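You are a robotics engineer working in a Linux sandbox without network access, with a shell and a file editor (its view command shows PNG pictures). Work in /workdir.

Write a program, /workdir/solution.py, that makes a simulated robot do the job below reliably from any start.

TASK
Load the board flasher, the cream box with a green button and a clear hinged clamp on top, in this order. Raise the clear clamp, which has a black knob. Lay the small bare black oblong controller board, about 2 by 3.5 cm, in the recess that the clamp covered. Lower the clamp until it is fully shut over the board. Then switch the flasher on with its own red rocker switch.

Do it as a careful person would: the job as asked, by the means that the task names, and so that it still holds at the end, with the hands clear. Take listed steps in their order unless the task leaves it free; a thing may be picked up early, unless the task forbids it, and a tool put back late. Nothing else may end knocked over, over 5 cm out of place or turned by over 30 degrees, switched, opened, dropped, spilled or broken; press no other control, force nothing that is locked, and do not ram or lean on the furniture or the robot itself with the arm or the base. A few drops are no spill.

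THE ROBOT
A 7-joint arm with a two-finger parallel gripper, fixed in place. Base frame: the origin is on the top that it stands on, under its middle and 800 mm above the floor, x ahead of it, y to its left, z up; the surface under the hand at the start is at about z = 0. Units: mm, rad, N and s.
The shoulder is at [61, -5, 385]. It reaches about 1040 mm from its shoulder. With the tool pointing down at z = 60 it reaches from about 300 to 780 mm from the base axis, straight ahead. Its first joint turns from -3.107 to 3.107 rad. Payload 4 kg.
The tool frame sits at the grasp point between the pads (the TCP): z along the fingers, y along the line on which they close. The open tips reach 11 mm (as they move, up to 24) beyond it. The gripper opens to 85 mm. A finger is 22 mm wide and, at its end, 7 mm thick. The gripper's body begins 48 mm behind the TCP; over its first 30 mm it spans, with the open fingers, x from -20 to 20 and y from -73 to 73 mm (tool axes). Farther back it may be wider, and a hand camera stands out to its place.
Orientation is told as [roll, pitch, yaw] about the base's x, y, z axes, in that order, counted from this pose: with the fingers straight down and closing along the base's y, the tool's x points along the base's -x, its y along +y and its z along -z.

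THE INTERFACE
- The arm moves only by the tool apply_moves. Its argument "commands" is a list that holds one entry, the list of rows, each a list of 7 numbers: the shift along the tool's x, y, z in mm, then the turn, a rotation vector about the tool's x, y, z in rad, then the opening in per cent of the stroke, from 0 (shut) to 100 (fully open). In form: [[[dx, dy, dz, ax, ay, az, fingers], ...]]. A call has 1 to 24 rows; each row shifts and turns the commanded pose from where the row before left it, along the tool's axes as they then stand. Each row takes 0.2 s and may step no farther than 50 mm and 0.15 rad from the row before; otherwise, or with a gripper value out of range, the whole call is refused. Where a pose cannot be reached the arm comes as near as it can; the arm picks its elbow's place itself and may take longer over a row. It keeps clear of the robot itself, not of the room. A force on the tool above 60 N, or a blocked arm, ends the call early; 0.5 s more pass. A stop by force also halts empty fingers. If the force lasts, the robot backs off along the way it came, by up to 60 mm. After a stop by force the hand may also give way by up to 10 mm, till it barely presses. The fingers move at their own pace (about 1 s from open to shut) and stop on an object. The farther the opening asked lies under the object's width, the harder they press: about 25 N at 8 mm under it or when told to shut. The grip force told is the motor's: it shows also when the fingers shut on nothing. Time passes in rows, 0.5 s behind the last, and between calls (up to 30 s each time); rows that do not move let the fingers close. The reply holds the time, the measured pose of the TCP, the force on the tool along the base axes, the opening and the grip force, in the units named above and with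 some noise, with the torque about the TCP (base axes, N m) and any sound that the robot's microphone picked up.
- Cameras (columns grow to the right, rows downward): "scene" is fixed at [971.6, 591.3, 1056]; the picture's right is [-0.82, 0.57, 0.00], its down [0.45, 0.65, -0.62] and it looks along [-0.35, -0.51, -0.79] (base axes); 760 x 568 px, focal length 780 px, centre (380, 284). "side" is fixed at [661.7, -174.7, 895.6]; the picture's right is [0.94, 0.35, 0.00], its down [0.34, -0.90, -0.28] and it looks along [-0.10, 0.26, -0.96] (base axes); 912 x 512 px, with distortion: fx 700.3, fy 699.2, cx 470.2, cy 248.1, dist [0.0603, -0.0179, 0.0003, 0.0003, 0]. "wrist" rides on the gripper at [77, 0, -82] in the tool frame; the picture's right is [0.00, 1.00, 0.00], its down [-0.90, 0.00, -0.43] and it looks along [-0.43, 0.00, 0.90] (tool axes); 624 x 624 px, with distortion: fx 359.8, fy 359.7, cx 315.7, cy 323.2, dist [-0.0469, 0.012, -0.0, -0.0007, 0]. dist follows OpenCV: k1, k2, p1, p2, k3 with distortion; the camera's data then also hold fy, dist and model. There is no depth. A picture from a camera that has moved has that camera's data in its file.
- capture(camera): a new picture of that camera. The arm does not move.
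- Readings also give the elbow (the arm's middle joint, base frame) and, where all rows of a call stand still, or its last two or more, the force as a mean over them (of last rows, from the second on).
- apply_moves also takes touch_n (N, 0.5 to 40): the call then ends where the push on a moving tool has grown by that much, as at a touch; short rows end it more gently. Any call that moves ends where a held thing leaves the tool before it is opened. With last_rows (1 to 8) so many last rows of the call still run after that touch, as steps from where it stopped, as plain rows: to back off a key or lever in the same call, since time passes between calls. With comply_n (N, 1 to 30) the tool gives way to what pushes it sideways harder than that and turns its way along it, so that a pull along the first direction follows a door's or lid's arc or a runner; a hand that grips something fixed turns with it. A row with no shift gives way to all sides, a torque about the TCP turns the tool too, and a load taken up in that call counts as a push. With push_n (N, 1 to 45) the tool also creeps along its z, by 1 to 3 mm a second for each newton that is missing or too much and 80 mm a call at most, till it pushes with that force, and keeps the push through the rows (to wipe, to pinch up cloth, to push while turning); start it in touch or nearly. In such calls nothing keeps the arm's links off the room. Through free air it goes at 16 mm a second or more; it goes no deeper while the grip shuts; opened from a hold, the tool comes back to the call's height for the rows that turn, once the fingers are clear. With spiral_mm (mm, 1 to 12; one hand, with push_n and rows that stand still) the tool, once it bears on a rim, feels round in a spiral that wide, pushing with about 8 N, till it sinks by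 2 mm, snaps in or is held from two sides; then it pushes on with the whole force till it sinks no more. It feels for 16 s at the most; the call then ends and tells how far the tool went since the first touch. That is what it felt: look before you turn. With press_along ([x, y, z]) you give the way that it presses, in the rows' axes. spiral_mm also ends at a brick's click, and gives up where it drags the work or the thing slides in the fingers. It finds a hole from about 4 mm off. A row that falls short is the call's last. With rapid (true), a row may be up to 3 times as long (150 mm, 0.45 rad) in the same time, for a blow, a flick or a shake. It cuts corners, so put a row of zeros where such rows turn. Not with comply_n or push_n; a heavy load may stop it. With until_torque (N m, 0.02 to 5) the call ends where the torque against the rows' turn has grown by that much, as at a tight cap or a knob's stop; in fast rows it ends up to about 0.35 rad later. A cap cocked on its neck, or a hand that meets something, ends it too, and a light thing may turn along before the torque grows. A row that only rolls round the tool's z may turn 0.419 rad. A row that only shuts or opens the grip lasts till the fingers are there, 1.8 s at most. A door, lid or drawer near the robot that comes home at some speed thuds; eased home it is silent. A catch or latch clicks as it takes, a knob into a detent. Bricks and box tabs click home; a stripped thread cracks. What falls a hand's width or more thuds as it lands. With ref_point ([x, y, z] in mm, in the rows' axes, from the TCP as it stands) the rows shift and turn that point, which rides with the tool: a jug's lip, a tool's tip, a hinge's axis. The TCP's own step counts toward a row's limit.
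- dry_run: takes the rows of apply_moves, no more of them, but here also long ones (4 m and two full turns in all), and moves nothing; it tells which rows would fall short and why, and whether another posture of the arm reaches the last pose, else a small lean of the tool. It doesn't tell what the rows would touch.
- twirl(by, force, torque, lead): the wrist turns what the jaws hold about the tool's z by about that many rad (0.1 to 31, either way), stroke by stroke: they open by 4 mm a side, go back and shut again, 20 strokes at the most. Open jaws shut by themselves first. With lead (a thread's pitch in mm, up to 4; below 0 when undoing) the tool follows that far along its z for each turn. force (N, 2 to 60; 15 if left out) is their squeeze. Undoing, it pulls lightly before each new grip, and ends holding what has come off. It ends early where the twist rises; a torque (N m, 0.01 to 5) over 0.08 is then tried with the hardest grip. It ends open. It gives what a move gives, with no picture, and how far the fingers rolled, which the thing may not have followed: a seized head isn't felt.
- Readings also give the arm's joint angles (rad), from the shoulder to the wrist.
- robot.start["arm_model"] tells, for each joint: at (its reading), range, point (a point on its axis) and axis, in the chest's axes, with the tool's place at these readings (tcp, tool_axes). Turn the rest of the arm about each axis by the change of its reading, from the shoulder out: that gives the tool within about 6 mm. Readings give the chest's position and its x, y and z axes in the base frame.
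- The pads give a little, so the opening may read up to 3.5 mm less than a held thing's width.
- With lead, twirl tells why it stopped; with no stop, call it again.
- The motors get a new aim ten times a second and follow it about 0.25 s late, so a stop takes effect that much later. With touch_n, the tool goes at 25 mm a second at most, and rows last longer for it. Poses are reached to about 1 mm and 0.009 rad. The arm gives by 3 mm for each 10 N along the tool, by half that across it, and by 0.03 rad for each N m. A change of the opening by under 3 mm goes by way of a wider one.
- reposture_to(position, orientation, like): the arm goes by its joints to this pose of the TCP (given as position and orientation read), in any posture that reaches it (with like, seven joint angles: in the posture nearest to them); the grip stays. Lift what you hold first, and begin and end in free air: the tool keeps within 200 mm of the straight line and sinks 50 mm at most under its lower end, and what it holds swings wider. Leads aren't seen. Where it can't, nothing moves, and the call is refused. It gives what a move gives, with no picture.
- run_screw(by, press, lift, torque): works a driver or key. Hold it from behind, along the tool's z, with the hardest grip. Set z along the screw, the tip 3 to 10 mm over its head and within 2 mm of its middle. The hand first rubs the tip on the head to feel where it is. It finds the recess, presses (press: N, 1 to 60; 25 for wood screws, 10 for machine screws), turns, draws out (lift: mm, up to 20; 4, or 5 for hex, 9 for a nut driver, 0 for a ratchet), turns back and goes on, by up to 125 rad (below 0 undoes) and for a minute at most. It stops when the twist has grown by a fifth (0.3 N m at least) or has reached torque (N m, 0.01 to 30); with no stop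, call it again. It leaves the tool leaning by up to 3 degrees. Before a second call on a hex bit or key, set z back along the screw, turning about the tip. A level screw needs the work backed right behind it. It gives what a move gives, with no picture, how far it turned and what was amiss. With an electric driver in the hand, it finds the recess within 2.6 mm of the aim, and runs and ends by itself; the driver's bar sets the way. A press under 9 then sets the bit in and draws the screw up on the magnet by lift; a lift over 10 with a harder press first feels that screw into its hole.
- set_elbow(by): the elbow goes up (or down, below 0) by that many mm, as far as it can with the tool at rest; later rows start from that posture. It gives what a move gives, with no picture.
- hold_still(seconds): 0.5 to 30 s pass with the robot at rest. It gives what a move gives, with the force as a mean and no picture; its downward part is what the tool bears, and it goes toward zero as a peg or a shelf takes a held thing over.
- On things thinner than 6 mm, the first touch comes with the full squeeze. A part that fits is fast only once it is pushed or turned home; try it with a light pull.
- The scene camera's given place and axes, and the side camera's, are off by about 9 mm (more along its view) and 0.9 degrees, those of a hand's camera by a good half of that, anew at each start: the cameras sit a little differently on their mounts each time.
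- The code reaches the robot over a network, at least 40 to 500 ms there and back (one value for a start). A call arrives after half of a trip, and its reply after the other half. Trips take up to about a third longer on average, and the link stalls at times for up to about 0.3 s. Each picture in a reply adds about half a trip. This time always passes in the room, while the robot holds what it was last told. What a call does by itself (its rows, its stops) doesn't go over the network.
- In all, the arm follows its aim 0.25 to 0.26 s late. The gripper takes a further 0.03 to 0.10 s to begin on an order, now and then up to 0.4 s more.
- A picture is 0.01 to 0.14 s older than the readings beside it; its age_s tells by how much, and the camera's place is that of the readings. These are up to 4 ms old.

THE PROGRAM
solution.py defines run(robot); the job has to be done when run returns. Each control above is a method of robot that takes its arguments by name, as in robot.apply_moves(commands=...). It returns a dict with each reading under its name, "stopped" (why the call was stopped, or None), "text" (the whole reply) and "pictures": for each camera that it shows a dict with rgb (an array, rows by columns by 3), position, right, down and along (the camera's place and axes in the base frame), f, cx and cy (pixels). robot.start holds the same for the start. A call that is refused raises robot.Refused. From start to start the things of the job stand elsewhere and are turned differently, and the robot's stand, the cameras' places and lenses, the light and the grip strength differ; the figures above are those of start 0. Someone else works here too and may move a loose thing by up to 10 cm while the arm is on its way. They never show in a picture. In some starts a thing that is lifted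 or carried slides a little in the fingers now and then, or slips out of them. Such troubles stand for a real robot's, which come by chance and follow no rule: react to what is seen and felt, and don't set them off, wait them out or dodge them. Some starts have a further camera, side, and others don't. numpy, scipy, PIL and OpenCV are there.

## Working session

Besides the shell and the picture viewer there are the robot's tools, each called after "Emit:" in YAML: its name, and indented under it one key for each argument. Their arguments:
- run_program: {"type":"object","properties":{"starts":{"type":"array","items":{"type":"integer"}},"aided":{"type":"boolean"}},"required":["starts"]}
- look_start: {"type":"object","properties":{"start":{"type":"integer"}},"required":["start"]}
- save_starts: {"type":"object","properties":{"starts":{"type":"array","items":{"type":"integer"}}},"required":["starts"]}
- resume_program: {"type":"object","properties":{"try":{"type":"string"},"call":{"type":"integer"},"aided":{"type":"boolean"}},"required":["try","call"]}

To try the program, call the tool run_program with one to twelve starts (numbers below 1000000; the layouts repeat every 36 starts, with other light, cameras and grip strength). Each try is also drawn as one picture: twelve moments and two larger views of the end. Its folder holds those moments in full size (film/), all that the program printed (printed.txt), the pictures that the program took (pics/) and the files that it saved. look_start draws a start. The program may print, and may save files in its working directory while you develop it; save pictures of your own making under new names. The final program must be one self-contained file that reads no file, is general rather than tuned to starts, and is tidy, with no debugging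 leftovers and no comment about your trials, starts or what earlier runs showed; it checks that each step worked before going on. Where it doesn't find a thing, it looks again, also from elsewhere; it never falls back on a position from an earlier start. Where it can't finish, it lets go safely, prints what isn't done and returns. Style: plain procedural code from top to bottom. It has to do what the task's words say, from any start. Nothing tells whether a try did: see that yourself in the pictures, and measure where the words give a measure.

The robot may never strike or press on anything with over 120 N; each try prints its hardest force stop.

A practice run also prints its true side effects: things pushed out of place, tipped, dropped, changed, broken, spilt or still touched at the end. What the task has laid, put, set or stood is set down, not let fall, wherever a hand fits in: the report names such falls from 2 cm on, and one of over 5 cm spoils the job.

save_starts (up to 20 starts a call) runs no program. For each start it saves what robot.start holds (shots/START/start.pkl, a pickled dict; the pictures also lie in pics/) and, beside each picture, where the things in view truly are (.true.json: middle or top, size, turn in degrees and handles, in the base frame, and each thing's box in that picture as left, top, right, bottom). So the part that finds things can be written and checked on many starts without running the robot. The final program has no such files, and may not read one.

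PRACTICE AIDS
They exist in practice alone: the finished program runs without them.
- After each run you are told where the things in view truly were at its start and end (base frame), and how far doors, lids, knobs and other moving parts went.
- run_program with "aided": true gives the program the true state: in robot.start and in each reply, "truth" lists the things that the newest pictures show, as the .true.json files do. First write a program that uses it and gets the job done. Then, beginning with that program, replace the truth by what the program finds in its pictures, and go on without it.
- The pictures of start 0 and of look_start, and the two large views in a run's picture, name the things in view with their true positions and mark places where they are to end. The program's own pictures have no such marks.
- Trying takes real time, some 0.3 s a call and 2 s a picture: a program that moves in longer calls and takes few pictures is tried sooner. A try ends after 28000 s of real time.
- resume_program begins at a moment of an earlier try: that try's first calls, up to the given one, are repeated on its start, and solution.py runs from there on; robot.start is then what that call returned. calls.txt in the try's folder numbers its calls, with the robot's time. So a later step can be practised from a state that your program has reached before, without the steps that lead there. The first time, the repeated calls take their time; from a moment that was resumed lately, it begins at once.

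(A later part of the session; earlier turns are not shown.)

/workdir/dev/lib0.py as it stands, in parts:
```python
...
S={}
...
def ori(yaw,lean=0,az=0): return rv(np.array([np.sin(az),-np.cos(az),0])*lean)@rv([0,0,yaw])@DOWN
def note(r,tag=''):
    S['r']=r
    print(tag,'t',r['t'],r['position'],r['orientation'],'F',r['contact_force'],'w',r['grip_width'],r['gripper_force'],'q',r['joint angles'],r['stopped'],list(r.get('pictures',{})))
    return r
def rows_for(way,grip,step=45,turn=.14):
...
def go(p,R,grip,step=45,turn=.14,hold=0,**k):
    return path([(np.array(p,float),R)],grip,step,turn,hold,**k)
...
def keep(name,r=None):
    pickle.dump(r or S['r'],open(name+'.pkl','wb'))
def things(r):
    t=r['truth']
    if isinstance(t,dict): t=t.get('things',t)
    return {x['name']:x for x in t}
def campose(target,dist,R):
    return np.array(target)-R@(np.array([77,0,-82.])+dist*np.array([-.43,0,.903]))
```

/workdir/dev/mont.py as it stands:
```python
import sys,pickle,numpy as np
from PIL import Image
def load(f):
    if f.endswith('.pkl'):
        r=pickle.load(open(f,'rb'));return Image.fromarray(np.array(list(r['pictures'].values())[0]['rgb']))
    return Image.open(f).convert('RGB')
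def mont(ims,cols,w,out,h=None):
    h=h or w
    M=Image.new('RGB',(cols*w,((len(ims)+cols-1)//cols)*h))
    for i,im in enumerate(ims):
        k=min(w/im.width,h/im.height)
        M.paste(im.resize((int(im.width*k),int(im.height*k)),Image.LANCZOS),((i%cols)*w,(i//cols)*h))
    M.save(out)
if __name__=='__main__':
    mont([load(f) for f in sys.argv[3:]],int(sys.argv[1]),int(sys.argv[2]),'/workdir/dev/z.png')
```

View /workdir/dev/z.png

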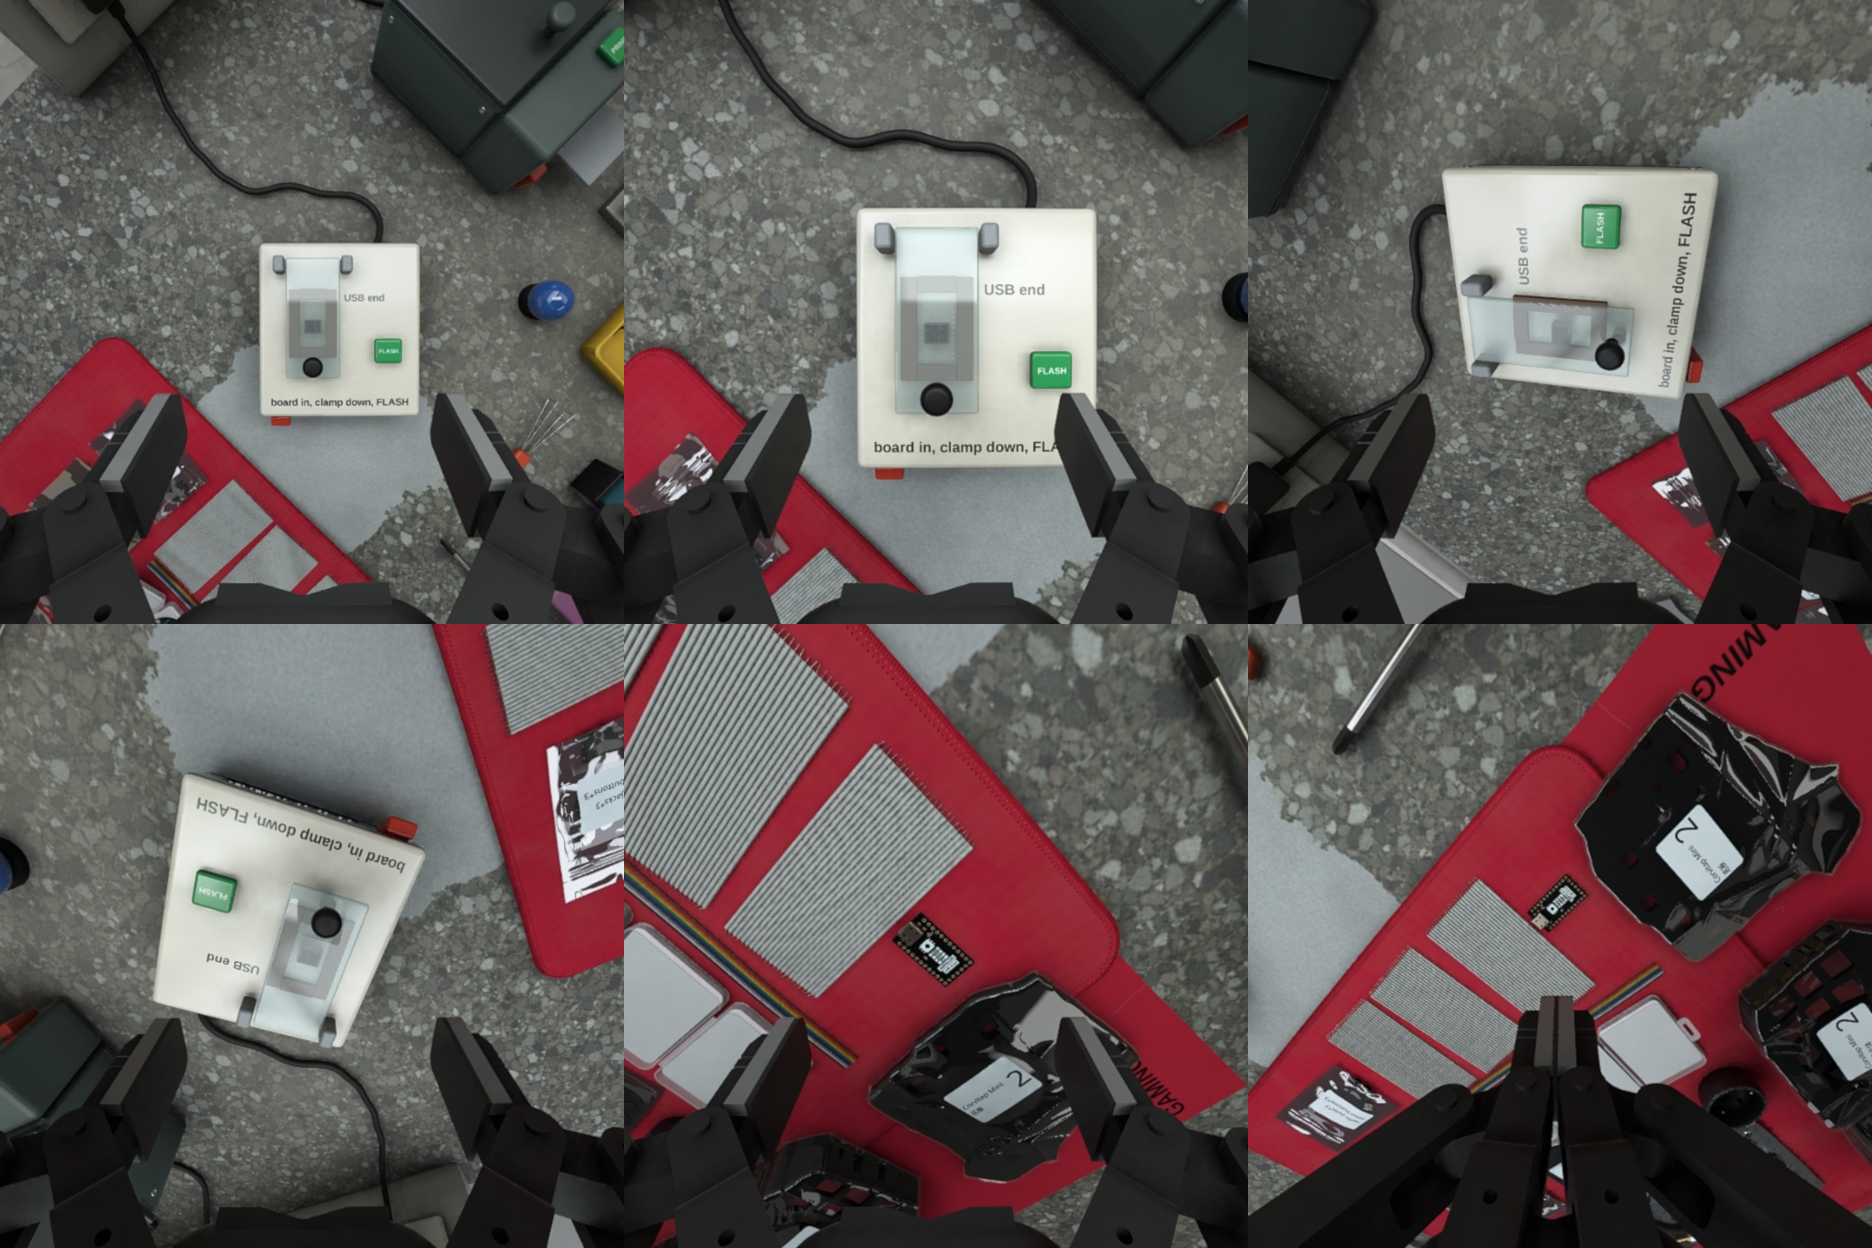

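```bash
cd /workdir; cat > dev/vis0.py <<'E'
import numpy as np,cv2,pickle,itertools
from scipy.spatial.transform import Rotation as Rot
from scipy.optimize import least_squares
np.set_printoptions(precision=2,suppress=True,linewidth=160)
def rv(v): return Rot.from_rotvec(v).as_matrix()
def loadpic(f,c='wrist'):
    if f.endswith('.pkl'): return pickle.load(open(f,'rb'))['pictures'][c]
    import json
    d=json.load(open(f[:-4]+'.json'));d['rgb']=cv2.imread(f)[...,::-1].copy();return d
def cam(pic,m):
    R=Rot.from_matrix(np.array([pic['right'],pic['down'],pic['along']]).T).as_matrix()
    return np.array(pic['position'])+R@m[:3],R@rv(m[3:])
def KD(pic): return np.array([[pic['f'],0,pic['cx']],[0,pic.get('fy',pic['f']),pic['cy']],[0,0,1.]]),np.array(pic.get('dist',np.zeros(5)),float)
OFF=0.
def proj(pic,m,X):
    p,R=cam(pic,m);K,D=KD(pic)
    X=np.asarray(X,float);Y=(X.reshape(-1,3)-p)@R
    x=Y[:,0]/Y[:,2];y=Y[:,1]/Y[:,2];r=x*x+y*y;k=1+r*(D[0]+r*(D[1]+r*D[4]))
    u=x*k+2*D[2]*x*y+D[3]*(r+2*x*x);v=y*k+D[2]*(r+2*y*y)+2*D[3]*x*y
    return np.stack([u*K[0,0]+K[0,2]-OFF,v*K[1,1]+K[1,2]-OFF],1).reshape(X.shape[:-1]+(2,))
def norm(pic,uv):
    K,D=KD(pic);n=cv2.undistortPoints(np.asarray(uv,float).reshape(-1,1,2)+OFF,K,D).reshape(-1,2)
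    n=np.c_[n,np.ones(len(n))];return n/np.linalg.norm(n,axis=1)[:,None]
def feats(pic):
    g=cv2.cvtColor(np.array(pic['rgb']),cv2.COLOR_RGB2GRAY)
    k,d=cv2.SIFT_create(3000,contrastThreshold=.015,enable_precise_upscale=True).detectAndCompute(g,None)
    return norm(pic,[x.pt for x in k]),d
def gap(pa,pb,a,b,m):
    p,R=cam(pa,m);q,Q=cam(pb,m);a=a@R.T;b=b@Q.T
    n=np.cross(a,b);s=np.linalg.norm(n,axis=1)+1e-9;n/=s[:,None]
    ta=np.einsum('ij,ij->i',np.cross(q-p,b),n)/s;tb=np.einsum('ij,ij->i',np.cross(q-p,a),n)/s
    return n@(q-p)/np.hypot(ta,tb)*pa['f'],(p+a*ta[:,None]+q+b*tb[:,None])/2
def calib(pics,verbose=True):
    F=[feats(p) for p in pics];P=[];m=np.zeros(6)
    for i,j in itertools.combinations(range(len(pics)),2):
        ms=[a for a,b in cv2.BFMatcher().knnMatch(F[i][1],F[j][1],k=2) if a.distance<.75*b.distance]
        a=F[i][0][[x.queryIdx for x in ms]];b=F[j][0][[x.trainIdx for x in ms]]
        e,X=gap(pics[i],pics[j],a,b,m);ok=(abs(e)<25)&(X[:,2]>-40)&(X[:,2]<90)
        if ok.sum()>10:P.append((pics[i],pics[j],a[ok],b[ok]))
    for sc in (5,1,.3):
        r=least_squares(lambda m:np.concatenate([gap(*p,m)[0] for p in P]),m,loss='cauchy',f_scale=sc,x_scale=[1,1,1,.003,.003,.003]);m=r.x
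    if verbose:
        for p in P:
            e,X=gap(*p,m);ok=abs(e)<1;t=ok&(abs(X[:,2])<3)
            print(len(e),ok.sum(),'med',np.round([np.median(e),np.median(abs(e)),np.median(X[t,2])],2))
    return m
def ortho(pic,m,o,Rf,x0,x1,y0,y1,z,s):
    x,y=np.meshgrid(np.arange(x0,x1,1/s),np.arange(y1,y0,-1/s))
    uv=proj(pic,m,o+np.stack([x,y,x*0+z],-1)@Rf.T).astype(np.float32)
    return cv2.remap(np.array(pic['rgb']),uv[...,0],uv[...,1],cv2.INTER_CUBIC)
E
cd dev; cat > t1.py <<'E'
import vis0,time
from vis0 import *
D='../runs/003_start26/'
pics=[loadpic(D+f'f{i}.pkl') for i in range(7)]
t=time.time();m=calib(pics);print(m[:3],m[3:]*57.3,time.time()-t)
for sub in ([0,2,6],[0,4,3],[1,2,6],[5,4,6]):
    m=calib([pics[i] for i in sub],0);print(sub,m[:3],m[3:]*57.3)
m=calib([loadpic(D+f'b{i}.pkl') for i in range(3)]+[loadpic(D+'shut.pkl')]);print(m[:3],m[3:]*57.3)
E
python3 t1.py
```

```text
844 831 med [-0.02  0.06  0.44]
482 473 med [0.03 0.13 0.18]
506 497 med [-0.23  0.24  0.41]
628 619 med [0.09 0.12 0.05]
1833 1807 med [ 0.16  0.17 -0.48]
561 554 med [0.11 0.14 0.92]
546 531 med [ 0.1   0.12 -0.01]
602 597 med [-0.22  0.23  0.22]
499 498 med [0.1  0.12 0.01]
870 858 med [ 0.04  0.07 -0.5 ]
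815 807 med [0.06 0.11 0.94]
696 681 med [-0.17  0.18 -0.6 ]
1081 1072 med [-0.06  0.09  0.24]
458 457 med [ 0.09  0.13 -0.18]
123 114 med [-0.03  0.13  0.55]
603 592 med [-0.08  0.1  -0.51]
471 463 med [-0.09  0.14  0.21]
380 366 med [-0.31  0.32  1.17]
592 583 med [ 0.14  0.15 -0.25]
125 120 med [0.1  0.13 0.52]
570 569 med [0.25 0.26 1.19]
[ 2.18 -1.51 -5.82] [-0.03  0.19  0.27] 8.439075946807861
[0, 2, 6] [ 1.78 -0.97 -5.52] [ 0.02  0.32 -0.16]
[0, 4, 3] [ 2.75 -1.62 -3.11] [0.01 0.04 0.74]
[1, 2, 6] [ 2.24 -1.3  -7.64] [0.01 0.21 0.16]
[5, 4, 6] [ 1.46 -0.87 -6.77] [ 0.02  0.41 -0.37]
207 195 med [0.09 0.14 0.31]
292 282 med [0.01 0.1  1.82]
457 435 med [0.03 0.12 1.79]
261 242 med [0.   0.09 1.07]
249 233 med [-0.05  0.1   0.89]
743 725 med [-0.02  0.08  1.53]
[ 2.35 -0.98 -6.07] [ 0.05  0.21 -0.35]
```

```bash
cd /workdir/dev; cat > t1.py <<'E'
import vis0,time
from vis0 import *
D='../runs/003_start26/'
pics=[loadpic(D+f'f{i}.pkl') for i in range(7)]
for f in [f'f{i}' for i in range(7)]:
    r=pickle.load(open(D+f+'.pkl','rb'));p=r['pictures']['wrist'];print({k:v for k,v in p.items() if k!='rgb'})
for off in (0,.5):
    vis0.OFF=off
    F=[feats(p) for p in pics];P=[];m=np.zeros(6)
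    for i,j in itertools.combinations(range(len(pics)),2):
        ms=[a for a,b in cv2.BFMatcher().knnMatch(F[i][1],F[j][1],k=2) if a.distance<.75*b.distance]
        a=F[i][0][[x.queryIdx for x in ms]];b=F[j][0][[x.trainIdx for x in ms]]
        e,X=gap(pics[i],pics[j],a,b,np.array([2.2,-1.5,-5.8,0,.003,.003]));ok=(abs(e)<3)&(X[:,2]>-40)&(X[:,2]<90)
        P.append((i,j,a[ok][:300],b[ok][:300]))
    def gap2(i,j,a,b,M):
        p,R=cam(pics[i],M[i]);q,Q=cam(pics[j],M[j]);a=a@R.T;b=b@Q.T
        n=np.cross(a,b);s=np.linalg.norm(n,axis=1)+1e-9;n/=s[:,None]
        ta=np.einsum('ij,ij->i',np.cross(q-p,b),n)/s;tb=np.einsum('ij,ij->i',np.cross(q-p,a),n)/s
        return n@(q-p)/np.hypot(ta,tb)*360
    def res(x):
        d=x[6:].reshape(-1,6);M=x[:6]+d
        return np.concatenate([gap2(*p,M) for p in P]+[(d/[1,1,1,.003,.003,.003]).ravel()*.1])
    r=least_squares(res,np.r_[2.2,-1.5,-5.8,0,.003,.003,np.zeros(42)],loss='soft_l1',f_scale=.2,x_scale=[1,1,1,.003,.003,.003]*8)
    print(off,np.median(abs(r.fun)));print(r.x.reshape(-1,6)*[1,1,1,57.3,57.3,57.3])
E
python3 t1.py
```

```text
{'position': array([805.3,  -3.9, 304.7]), 'right': array([ 0., -1., -0.]), 'down': array([-1.  , -0.  ,  0.02]), 'along': array([-0.02,  0.  , -1.  ]), 'f': 359.8, 'cx': 315.7, 'cy': 323.2, 'fy': 359.7, 'dist': array([-0.05,  0.01, -0.  , -0.  ,  0.  ]), 'model': 'radial', 'age_s': 0.07}
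{'position': array([805.4,  -3.2, 214.8]), 'right': array([ 0., -1., -0.]), 'down': array([-1.  , -0.  ,  0.01]), 'along': array([-0.01,  0.  , -1.  ]), 'f': 359.8, 'cx': 315.7, 'cy': 323.2, 'fy': 359.7, 'dist': array([-0.05,  0.01, -0.  , -0.  ,  0.  ]), 'model': 'radial', 'age_s': 0.076}
{'position': array([768.6, -86.4, 212.7]), 'right': array([-0.98, -0.  , -0.2 ]), 'down': array([-0.09,  0.9 ,  0.42]), 'along': array([ 0.18,  0.43, -0.88]), 'f': 359.8, 'cx': 315.7, 'cy': 323.2, 'fy': 359.7, 'dist': array([-0.05,  0.01, -0.  , -0.  ,  0.  ]), 'model': 'radial', 'age_s': 0.061}
{'position': array([721.6, -27.1, 215.5]), 'right': array([-0.3 ,  0.95, -0.01]), 'down': array([0.86, 0.27, 0.44]), 'along': array([ 0.42,  0.13, -0.9 ]), 'f': 359.8, 'cx': 315.7, 'cy': 323.2, 'fy': 359.7, 'dist': array([-0.05,  0.01, -0.  , -0.  ,  0.  ]), 'model': 'radial', 'age_s': 0.08}
{'position': array([ 758.7, -116.7,  275.5]), 'right': array([-0.98,  0.  , -0.2 ]), 'down': array([-0.08,  0.9 ,  0.43]), 'along': array([ 0.18,  0.43, -0.88]), 'f': 359.8, 'cx': 315.7, 'cy': 323.2, 'fy': 359.7, 'dist': array([-0.05,  0.01, -0.  , -0.  ,  0.  ]), 'model': 'radial', 'age_s': 0.069}
{'position': array([815.2,  -2.9, 304.3]), 'right': array([-0., -1.,  0.]), 'down': array([-1.  ,  0.  ,  0.05]), 'along': array([-0.05, -0.  , -1.  ]), 'f': 359.8, 'cx': 315.7, 'cy': 323.2, 'fy': 359.7, 'dist': array([-0.05,  0.01, -0.  , -0.  ,  0.  ]), 'model': 'radial', 'age_s': 0.088}
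{'position': array([769.2,  78. , 214. ]), 'right': array([ 0.98, -0.  ,  0.2 ]), 'down': array([-0.09, -0.91,  0.42]), 'along': array([ 0.18, -0.42, -0.89]), 'f': 359.8, 'cx': 315.7, 'cy': 323.2, 'fy': 359.7, 'dist': array([-0.05,  0.01, -0.  , -0.  ,  0.  ]), 'model': 'radial', 'age_s': 0.09}
0 0.0672330906564304
[[ 2.29 -1.14 -6.2   0.01  0.18  0.18]
 [ 0.14 -0.01 -0.26 -0.01 -0.02  0.01]
 [ 0.03 -0.06 -0.15 -0.    0.    0.01]
 [-0.05  0.08  0.18 -0.01  0.01  0.01]
 [-0.24  0.02  0.09  0.03 -0.02 -0.  ]
 [ 0.1   0.04  0.18 -0.02 -0.   -0.02]
 [ 0.11  0.13  0.03  0.01  0.02  0.01]
 [-0.09 -0.21 -0.08 -0.01  0.   -0.01]]
0.5 0.06374689634897959
[[ 1.97 -1.53 -5.74  0.03  0.18  0.15]
 [ 0.03 -0.05 -0.24 -0.01 -0.   -0.01]
 [ 0.14 -0.04 -0.17 -0.02 -0.01 -0.01]
 [ 0.03  0.06  0.13 -0.01 -0.    0.03]
 [-0.22  0.05  0.13  0.02 -0.02  0.  ]
 [ 0.11  0.01  0.15 -0.01 -0.01 -0.01]
 [-0.04  0.12  0.04  0.02  0.04 -0.01]
 [-0.06 -0.13 -0.03  0.01  0.01 -0.  ]]
```

```bash
cd /workdir/dev; sed -i 's/^OFF=0\./OFF=0.5/' vis0.py; cat >> vis0.py <<'E'
def grid(im,x0,y1,s,step=10):
    im=im.copy();h,w=im.shape[:2]
    for x in range(int(np.ceil(x0/step))*step,int(x0+w/s),step):
        u=int(round((x-x0)*s));cv2.line(im,(u,0),(u,12),(255,255,0));cv2.putText(im,str(x),(u-8,24),0,.35,(255,255,0))
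        for y in range(int(np.floor(y1/step))*step,int(y1-h/s),-step):
            v=int(round((y1-y)*s));cv2.drawMarker(im,(u,v),(0,0,255),cv2.MARKER_CROSS,5)
    for y in range(int(np.floor(y1/step))*step,int(y1-h/s),-step):
        v=int(round((y1-y)*s));cv2.line(im,(0,v),(12,v),(255,255,0));cv2.putText(im,str(y),(14,v+4),0,.35,(255,255,0))
    return im
def save(im,f='/workdir/dev/z.png'): cv2.imwrite(f,im[...,::-1])
E
cat > t2.py <<'E'
from vis0 import *
D='../runs/003_start26/'
pics=[loadpic(D+f'f{i}.pkl') for i in range(7)]
m=np.array([1.97,-1.53,-5.74,*np.radians([.03,.18,.15])])
o=np.array([802,-3,0.]);Rf=rv([0,0,-np.pi/2])
ims=[grid(ortho(pics[i],m,o,Rf,-50,95,-90,70,40,6),-50,70,6) for i in (1,6)]
save(np.hstack(ims))
m=np.array([1.97,-1.53,-5.74,*np.radians([.03,.18,.15])])
o=np.array([502,-35,0.]);Rf=rv([0,0,-np.pi/4])
ims=[grid(ortho(loadpic(D+f'b{i}.pkl'),m,o,Rf,-18,18,-25,25,6.5,16),-18,25,16,5) for i in range(3)]
save(np.hstack(ims),'z2.png')
E
python3 t2.py
```

```text
(no output)
```

View /workdir/dev/z.png

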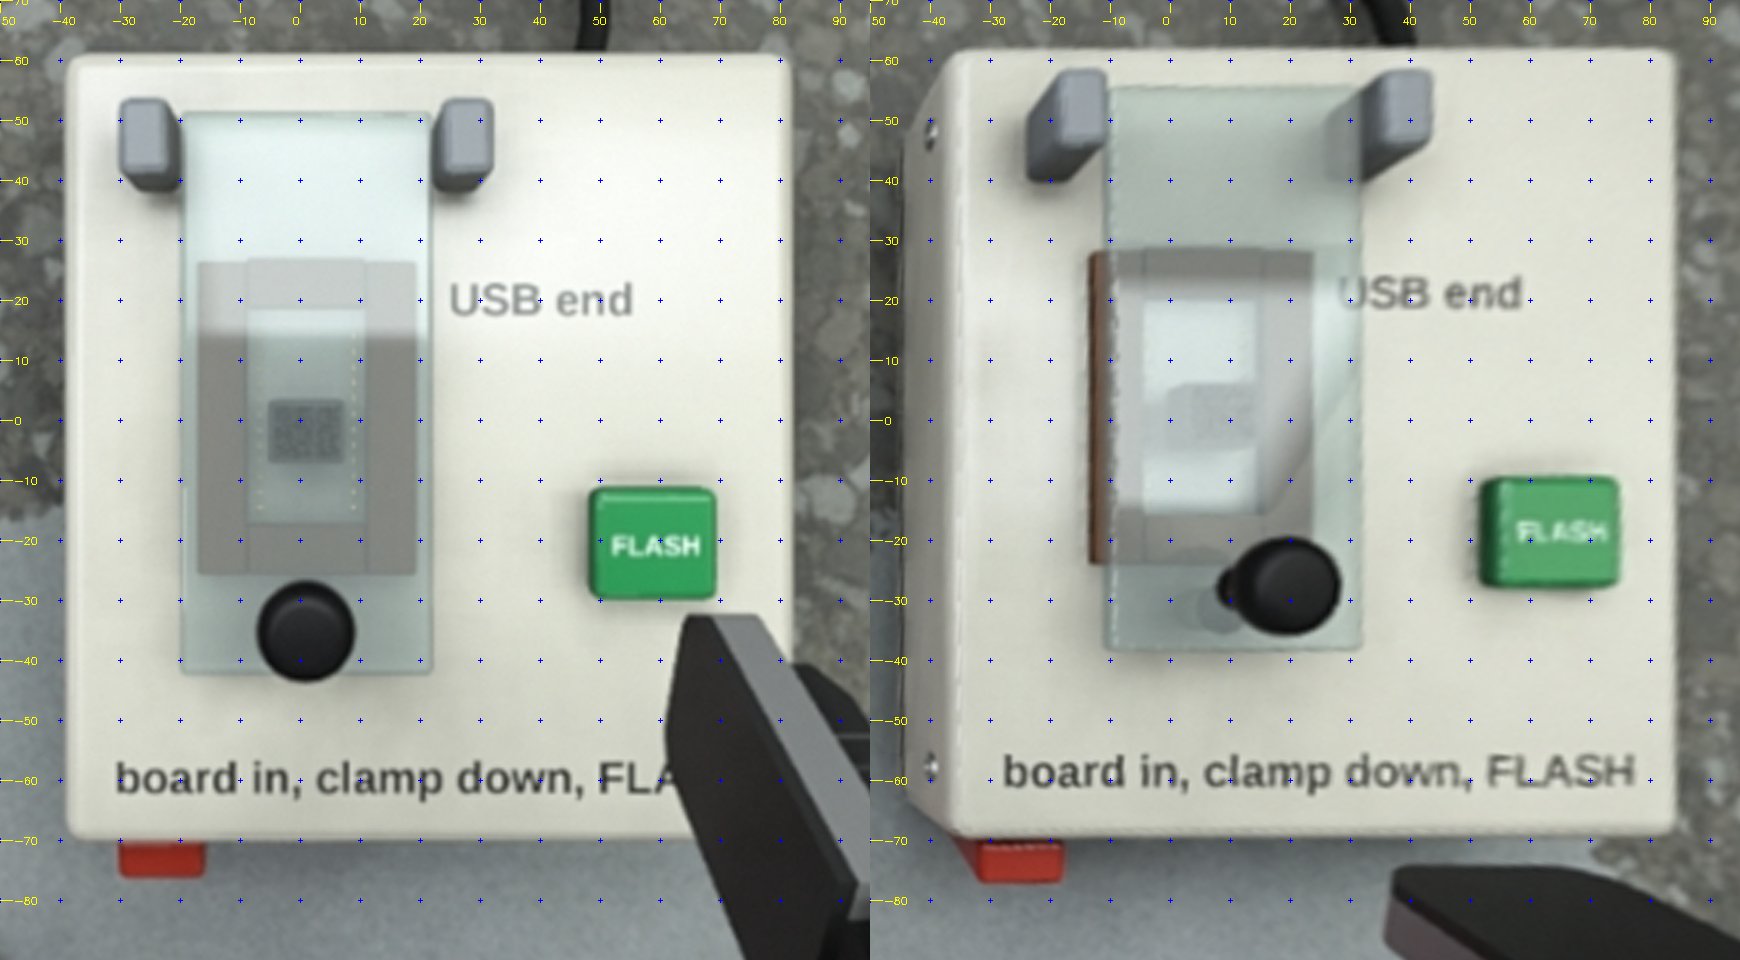

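View /workdir/dev/z2.png

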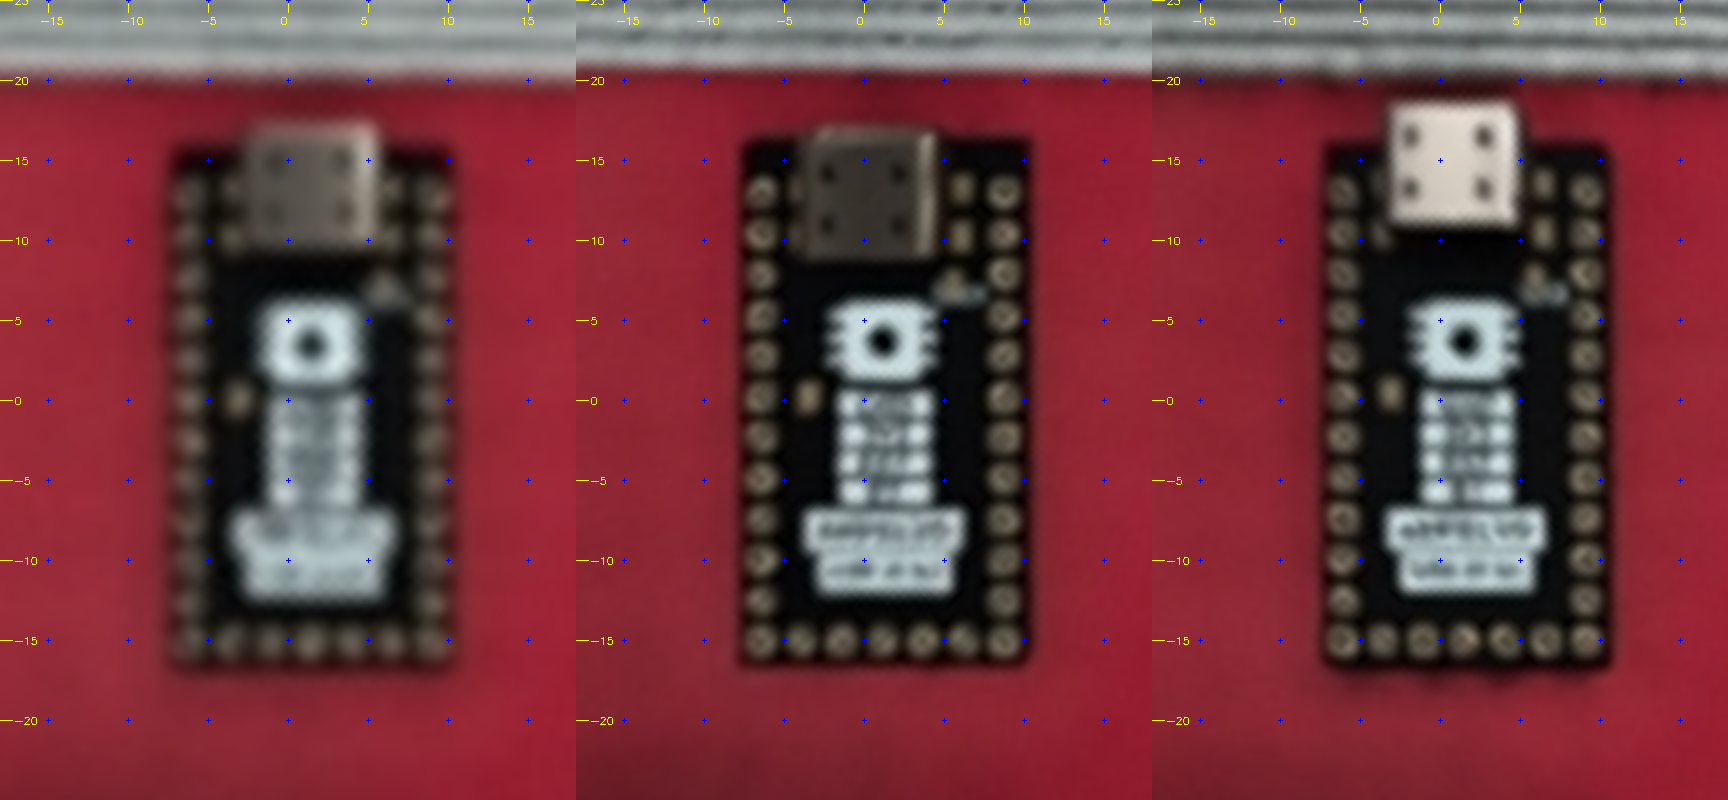

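```bash
cd /workdir; cat dev/lib0.py > dev/lib1.py; cat >> dev/lib1.py <<'E'
_pose=pose
def pose(r=None):
    if r is None and S.get('cmd') is not None: return S['cmd']
    return _pose(r)
def path(way,grip,step=45,turn=.14,hold=0,**k):
    rows=rows_for(way,grip,step,turn)+[[0,0,0,0,0,0,grip]]*hold
    S['cmd']=(np.array(way[-1][0],float),way[-1][1])
    for i in range(0,len(rows),24):
        r=note(S['robot'].apply_moves(commands=[rows[i:i+24]],**k),'go')
        for l in r['text'].split('\n'):
            if l.split(':')[0] not in ('t','position','orientation','contact_force','grip_width','gripper_force','joint angles','elbow','chest position','chest axes','joints allow a turn about the tool\'s z of'):print('    ',l)
        if r['stopped']:S['cmd']=None;break
    return r
_repost=repost
def repost(p,R,like=None):
    r=_repost(p,R,like);S['cmd']=(np.array(p,float),R);return r
def shot(name,cam='wrist'):
    r=S['robot'].capture(camera=cam);keep(name,r)
    T=things(r)
    print(name,{k:{a:v[a] for a in v if a in('now','centre','yaw','tilt','top','foot_top_z')} for k,v in T.items() if k in('flasher clamp','controller board','flasher switch','board flasher')})
def tool(z,x):
    z=np.array(z,float);z/=np.linalg.norm(z);x=np.array(x,float);x=x-z*(x@z);x/=np.linalg.norm(x)
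    return np.array([x,np.cross(z,x),z]).T
E
cat dev/lib1.py > solution.py; cat >> solution.py <<'E'
def run(robot):
    S['robot']=robot;note(robot.start)
    T=things(robot.start)
    n=np.array(T['flasher nest']['top']);n[2]=0;F=rv([0,0,np.radians(T['flasher nest']['yaw'])])
    W=lambda *v:n+F@np.array(v,float)
    repost([600,0,250],ori(np.pi),[0,.7,0,1.3,0,1.1,0])
    R=tool([0,0,-1],-F[:,1])
    for i,(Rk,d) in enumerate([(ori(np.pi,.43),260),(ori(-np.pi/2,.2),190),(ori(np.pi,.8),200),(R,190)]):
        go(campose(W(0,0,45),d,Rk),Rk,100,hold=1);shot(f'f{i}')
    def knob(a):
        a=np.radians(a);return W(0,42-71*np.cos(a)+15*np.sin(a),56+71*np.sin(a)+15*np.cos(a))
    off=F@[0,3,0]+[0,0,23-5]
    go(knob(0)+off+[0,0,25],R,33);shot('k0');shot('s0','scene')
    go(knob(0)+off,R,33,step=10,touch_n=5);shot('k1')
    go(knob(0)+off,R,0,hold=3);shot('k2')
    for a in range(5,31,5):path([(knob(a-2.5)+off,R),(knob(a)+off,R)],0)
    shot('k3')
    go(knob(30)+off,R,33,hold=8);shot('k4');shot('s1','scene')
    go(knob(30)+off,R,0,hold=3)
    for a in range(40,101,10):path([(knob(a-5)+off,R),(knob(a)+off,R)],0)
    path([(knob(104)+off,R)],0)
    shot('k5');shot('s2','scene')
    go(knob(104)+off,R,33,hold=3)
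    go(knob(104)+off+[0,0,40],R,33);shot('k6')
    go(W(0,-30,180),R,100)
    for i,(Rk,d) in enumerate([(R,150),(ori(np.pi,.43),230),(ori(np.pi*.75,.2),220)]):
        if i: go(W(0,-30,200),pose()[1],100)
        go(campose(W(0,-10,45),d,Rk),Rk,100,hold=1);shot(f'o{i}')
E
```

```text
(no output)
```

Emit:
run_program:
  starts: [21]
  aided: true

```text
start 21: the program ran to its end; ended at 63 s after 49 calls; force stops 0; side effects: none; picture: runs/004_start21/film.png
truly, at the start (base frame, mm): flasher clamp middle [719.0, 8.0, 57.0], turned to -0.0 degrees (shut 0.0, open 105.0); controller board middle [499.0, -21.0, 7.0], turned -138.0 degrees; flasher nest top [719.0, 7.0, 45.0], turned 1.0 degrees; flasher switch middle [696.0, -67.0, 25.0], turned to -12.0 degrees (shut -12.0, open 12.0); cable middle [530.0, 88.0, 6.0], turned to -0.0 degrees (shut -55.0, open 55.0); white ribbon cable middle [548.0, 71.0, 6.0], turned -45.0 degrees; cable middle [512.0, 105.0, 6.0], turned to -0.0 degrees (shut -55.0, open 55.0); cable middle [566.0, 54.0, 6.0], turned to 0.0 degrees (shut -55.0, open 55.0); cable middle [503.0, 126.0, 5.0], turned to -0.0 degrees (shut -55.0, open 55.0); cable middle [572.0, 128.0, 6.0], turned to -0.0 degrees (shut -55.0, open 55.0); white ribbon cable middle [588.0, 110.0, 6.0], turned -45.0 degrees; cable middle [524.0, 145.0, 5.0], turned to -0.0 degrees (shut -55.0, open 55.0); rainbow ribbon cable middle [480.0, 108.0, 5.0], turned -45.0 degrees; cable middle [554.0, 146.0, 6.0], turned to -0.0 degrees (shut -55.0, open 55.0); cable middle [486.0, 46.0, 6.0], turned to -0.0 degrees (shut -55.0, open 55.0); white ribbon cable middle [503.0, 28.0, 6.0], turned -45.0 degrees
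truly, at the end (base frame, mm): flasher clamp middle [718.0, 60.0, 96.0], turned to 104.0 degrees (shut 0.0, open 105.0); controller board middle [499.0, -21.0, 7.0], turned -138.0 degrees; flasher nest top [719.0, 8.0, 45.0], turned 1.0 degrees; flasher switch middle [695.0, -66.0, 25.0], turned to -12.0 degrees (shut -12.0, open 12.0); flash button middle [774.0, -11.0, 47.0], slid to -0.0 (shut 0.0, open 3.0); board flasher middle [739.0, 3.0, 31.0], turned 1.0 degrees; keycap puller middle [651.0, -149.0, 8.0], turned -37.0 degrees; cable middle [606.0, 92.0, 6.0], turned to 0.0 degrees (shut -55.0, open 55.0); trackball middle [785.0, -162.0, 21.0], turned -45.0 degrees; cable middle [566.0, 54.0, 6.0], turned to 0.0 degrees (shut -55.0, open 55.0); ball rest ring middle [785.0, -162.0, 4.0], turned -45.0 degrees; white ribbon cable middle [588.0, 110.0, 6.0], turned -45.0 degrees; white ribbon cable middle [548.0, 71.0, 6.0], turned -45.0 degrees; cable middle [521.0, 10.0, 6.0], turned to 0.0 degrees (shut -55.0, open 55.0); bag of audio jacks middle [647.0, 175.0, 8.0], turned -45.0 degrees; label printer switch middle [883.0, -138.0, 31.0], turned to -12.0 degrees (shut -12.0, open 12.0)
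truly, parts that move: flasher clamp turns from 0 (shut) to 105 (open) degrees: -0 at the start, -0 to 104 on the way, 104 at the end; flasher switch turns from -12 (shut) to 12 (open) degrees: -12 at the start, -12 to -12 on the way, -12 at the end; cable turns from -55 (shut) to 55 (open) degrees: -0 at the start, -0 to -0 on the way, -0 at the end; cable turns from -55 (shut) to 55 (open) degrees: -0 at the start, -0 to -0 on the way, -0 at the end; cable turns from -55 (shut) to 55 (open) degrees: 0 at the start, 0 to 0 on the way, 0 at the end; cable turns from -55 (shut) to 55 (open) degrees: -0 at the start, -0 to -0 on the way, -0 at the end; cable turns from -55 (shut) to 55 (open) degrees: -0 at the start, -0 to -0 on the way, -0 at the end; cable turns from -55 (shut) to 55 (open) degrees: -0 at the start, -0 to -0 on the way, -0 at the end
9, -0.836, 1.388, -1.311] None []
     ft_torque: [-0.01, -0.02, 0.0]
k6 {'flasher clamp': {'centre': [718.0, 60.0, 96.0], 'now': 104.0}, 'controller board': {'centre': [499.0, -21.0, 7.0], 'yaw': -138.0, 'tilt': 0, 'foot_top_z': [5.0, 9.0]}, 'flasher switch': {'centre': [695.0, -66.0, 25.0], 'now': -12.0}, 'board flasher': {'centre': [739.0, 3.0, 31.0], 'yaw': 1.0, 'tilt': 0, 'foot_top_z': [0.0, 61.0]}}
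go t 52.8 [718.5, -22.5, 183.3] [-0.001, -0.002, 1.587] F [-0.8, 0.5, 0.3] w 85.2 0.0 q [0.274, 1.148, 0.922, 0.901, -0.833, 1.393, -1.141] None []
     ft_torque: [-0.04, 0.01, -0.01]
go t 54.1 [717.3, 10.8, 97.9] [-0.002, 0.002, 1.586] F [0.7, 0.0, 0.0] w 85.2 0.1 q [0.326, 1.25, 0.867, 0.962, -0.867, 1.241, -1.161] None []
     ft_torque: [0.01, 0.0, 0.01]
o0 {'flasher clamp': {'centre': [718.0, 60.0, 96.0], 'now': 104.0}, 'controller board': {'centre': [499.0, -21.0, 7.0], 'yaw': -138.0, 'tilt': 0, 'foot_top_z': [5.0, 9.0]}, 'flasher switch': {'centre': [695.0, -66.0, 25.0], 'now': -12.0}, 'board flasher': {'centre': [739.0, 3.0, 31.0], 'yaw': 1.0, 'tilt': 0, 'foot_top_z': [0.0, 61.0]}}
go t 55.8 [722.1, -20.7, 201.2] [-0.002, 0.002, 1.585] F [0.1, 0.1, 0.5] w 85.2 0.1 q [0.264, 1.133, 0.915, 0.857, -0.81, 1.428, -1.171] None []
     ft_torque: [0.0, 0.01, 0.03]
go t 59.0 [686.5, -1.8, 168.0] [0.0, 0.431, -3.14] F [0.4, 0.1, -0.1] w 85.2 0.1 q [0.23, 0.789, 0.377, 1.674, -0.778, 0.372, 0.672] None []
     ft_torque: [-0.01, 0.01, -0.01]
o1 {'flasher clamp': {'centre': [718.0, 60.0, 96.0], 'now': 104.0}, 'controller board': {'centre': [499.0, -21.0, 7.0], 'yaw': -138.0, 'tilt': 0, 'foot_top_z': [5.0, 9.0]}, 'flasher switch': {'centre': [695.0, -66.0, 25.0], 'now': -12.0}, 'board flasher': {'centre': [739.0, 3.0, 31.0], 'yaw': 1.0, 'tilt': 0, 'foot_top_z': [0.0, 61.0]}}
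go t 60.8 [719.0, -23.3, 202.4] [0.0, 0.429, -3.141] F [0.0, 0.2, 1.0] w 85.2 0.0 q [0.222, 0.798, 0.461, 1.525, -0.712, 0.534, 0.602] None []
     ft_torque: [0.0, 0.0, 0.01]
go t 62.9 [707.6, -17.0, 162.6] [-0.141, 0.14, 2.346] F [0.2, 0.0, -0.7] w 85.2 0.1 q [0.328, 0.99, 0.731, 1.302, -0.791, 0.927, -0.244] None []
     ft_torque: [-0.01, -0.03, -0.01]
o2 {'flasher clamp': {'centre': [718.0, 60.0, 96.0], 'now': 104.0}, 'controller board': {'centre': [499.0, -21.0, 7.0], 'yaw': -138.0, 'tilt': 0, 'foot_top_z': [5.0, 9.0]}, 'flasher switch': {'centre': [695.0, -66.0, 25.0], 'now': -12.0}, 'board flasher': {'centre': [739.0, 3.0, 31.0], 'yaw': 1.0, 'tilt': 0, 'foot_top_z': [0.0, 61.0]}}
```

```bash
cd /workdir/runs/004_start21; grep -v ft_torque printed.txt | sed -e "s/ q \[.*\] \(None\)/ /" -e "s/'controller board.*//" | sed -n 10,62p| cut -c1-170; python3 ../../dev/mont.py 3 624 k1.pkl k5.pkl o0.pkl s0.pkl s2.pkl f2.pkl
```

```text
f3 {'flasher clamp': {'centre': [719.0, 8.0, 57.0], 'now': -0.0}, 
go t 22.4 [717.9, -20.3, 110.6] [0.0, -0.004, 1.583] F [-0.3, 0.0, -0.3] w 27.9 0.0  []
k0 {'flasher clamp': {'centre': [719.0, 8.0, 57.0], 'now': -0.0}, 
s0 {'flasher clamp': {'centre': [719.0, 8.0, 57.0], 'now': -0.0}, 
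go t 24.8 [719.1, -18.8, 88.0] [0.0, -0.004, 1.583] F [-0.4, 0.0, -0.7] w 27.9 0.1  []
k1 {'flasher clamp': {'centre': [719.0, 8.0, 57.0], 'now': -0.0}, 
go t 27.0 [719.4, -18.9, 88.4] [0.0, -0.004, 1.583] F [-1.0, -0.5, 0.8] w 14.0 27.4  []
     mean force: [-0.08, -0.08, 0.34]
k2 {'flasher clamp': {'centre': [719.0, 8.0, 57.0], 'now': -0.0}, 
go t 28.4 [719.6, -17.7, 93.5] [0.002, 0.0, 1.583] F [-0.1, -0.8, -1.5] w 14.0 27.3  []
go t 29.5 [719.2, -15.3, 100.4] [-0.001, 0.0, 1.583] F [1.5, -2.7, 0.1] w 14.0 27.3  []
go t 30.6 [719.4, -12.5, 107.1] [-0.001, 0.0, 1.583] F [3.1, -1.9, 0.2] w 14.0 27.9  []
go t 31.7 [718.9, -9.4, 112.9] [-0.003, -0.002, 1.585] F [2.9, -0.8, -0.6] w 14.0 27.0  []
go t 32.9 [719.0, -6.2, 117.6] [-0.001, 0.0, 1.583] F [0.6, -0.8, 0.1] w 14.0 27.5  []
go t 34.0 [718.9, -2.9, 121.7] [0.0, 0.0, 1.585] F [1.7, 0.1, -1.0] w 14.0 28.0  []
k3 {'flasher clamp': {'centre': [719.0, 14.0, 77.0], 'now': 29.7}, 
go t 37.0 [718.4, -1.9, 121.7] [0.0, -0.002, 1.585] F [0.1, -0.5, -0.4] w 27.5 0.0  []
     mean force: [0.14, -0.13, 0.07]
k4 {'flasher clamp': {'centre': [719.0, 14.0, 77.0], 'now': 29.7}, 
s1 {'flasher clamp': {'centre': [719.0, 14.0, 77.0], 'now': 29.7}, 
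go t 39.5 [718.9, -1.9, 121.8] [-0.001, -0.002, 1.585] F [2.4, 0.8, 0.7] w 13.8 28.3  []
     mean force: [1.58, -0.04, 0.01]
go t 40.5 [719.0, 7.3, 130.8] [-0.001, 0.002, 1.583] F [1.0, -0.9, -0.5] w 13.8 28.2  []
go t 41.6 [718.6, 17.7, 138.3] [0.0, 0.002, 1.583] F [-1.8, -0.4, 0.4] w 13.8 27.5  []
go t 42.7 [718.4, 29.1, 143.2] [-0.001, 0.002, 1.583] F [-0.2, -2.1, -0.8] w 13.8 27.7  []
go t 43.8 [718.2, 41.3, 146.3] [-0.001, -0.002, 1.583] F [1.3, -0.3, -3.3] w 13.8 27.5  []
go t 45.0 [718.3, 55.4, 147.3] [0.0, 0.002, 1.583] F [-1.4, -2.0, 0.0] w 13.8 27.8  []
go t 46.0 [718.0, 68.2, 145.6] [-0.001, 0.0, 1.585] F [-0.5, 0.0, 1.7] w 13.8 27.6  []
go t 47.1 [717.7, 78.8, 142.6] [-0.001, 0.0, 1.585] F [0.5, -1.1, 3.1] w 13.8 27.4  []
go t 48.0 [717.6, 83.8, 140.3] [-0.001, 0.0, 1.583] F [1.0, 0.4, 3.2] w 13.8 27.5  []
k5 {'flasher clamp': {'centre': [718.0, 60.0, 96.0], 'now': 104.0}, 
s2 {'flasher clamp': {'centre': [718.0, 60.0, 96.0], 'now': 104.0}, 
go t 50.3 [717.4, 83.5, 138.9] [-0.001, 0.0, 1.583] F [0.0, -0.9, -0.1] w 27.6 0.2  []
     mean force: [0.09, 0.12, 0.14]
go t 51.2 [716.3, 85.1, 178.2] [-0.003, 0.0, 1.583] F [0.4, -0.3, 0.2] w 27.6 0.0  []
k6 {'flasher clamp': {'centre': [718.0, 60.0, 96.0], 'now': 104.0}, 
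go t 52.8 [718.5, -22.5, 183.3] [-0.001, -0.002, 1.587] F [-0.8, 0.5, 0.3] w 85.2 0.0  []
go t 54.1 [717.3, 10.8, 97.9] [-0.002, 0.002, 1.586] F [0.7, 0.0, 0.0] w 85.2 0.1  []
o0 {'flasher clamp': {'centre': [718.0, 60.0, 96.0], 'now': 104.0}, 
go t 55.8 [722.1, -20.7, 201.2] [-0.002, 0.002, 1.585] F [0.1, 0.1, 0.5] w 85.2 0.1  []
go t 59.0 [686.5, -1.8, 168.0] [0.0, 0.431, -3.14] F [0.4, 0.1, -0.1] w 85.2 0.1  []
o1 {'flasher clamp': {'centre': [718.0, 60.0, 96.0], 'now': 104.0}, 
go t 60.8 [719.0, -23.3, 202.4] [0.0, 0.429, -3.141] F [0.0, 0.2, 1.0] w 85.2 0.0  []
go t 62.9 [707.6, -17.0, 162.6] [-0.141, 0.14, 2.346] F [0.2, 0.0, -0.7] w 85.2 0.1  []
o2 {'flasher clamp': {'centre': [718.0, 60.0, 96.0], 'now': 104.0}, 
```

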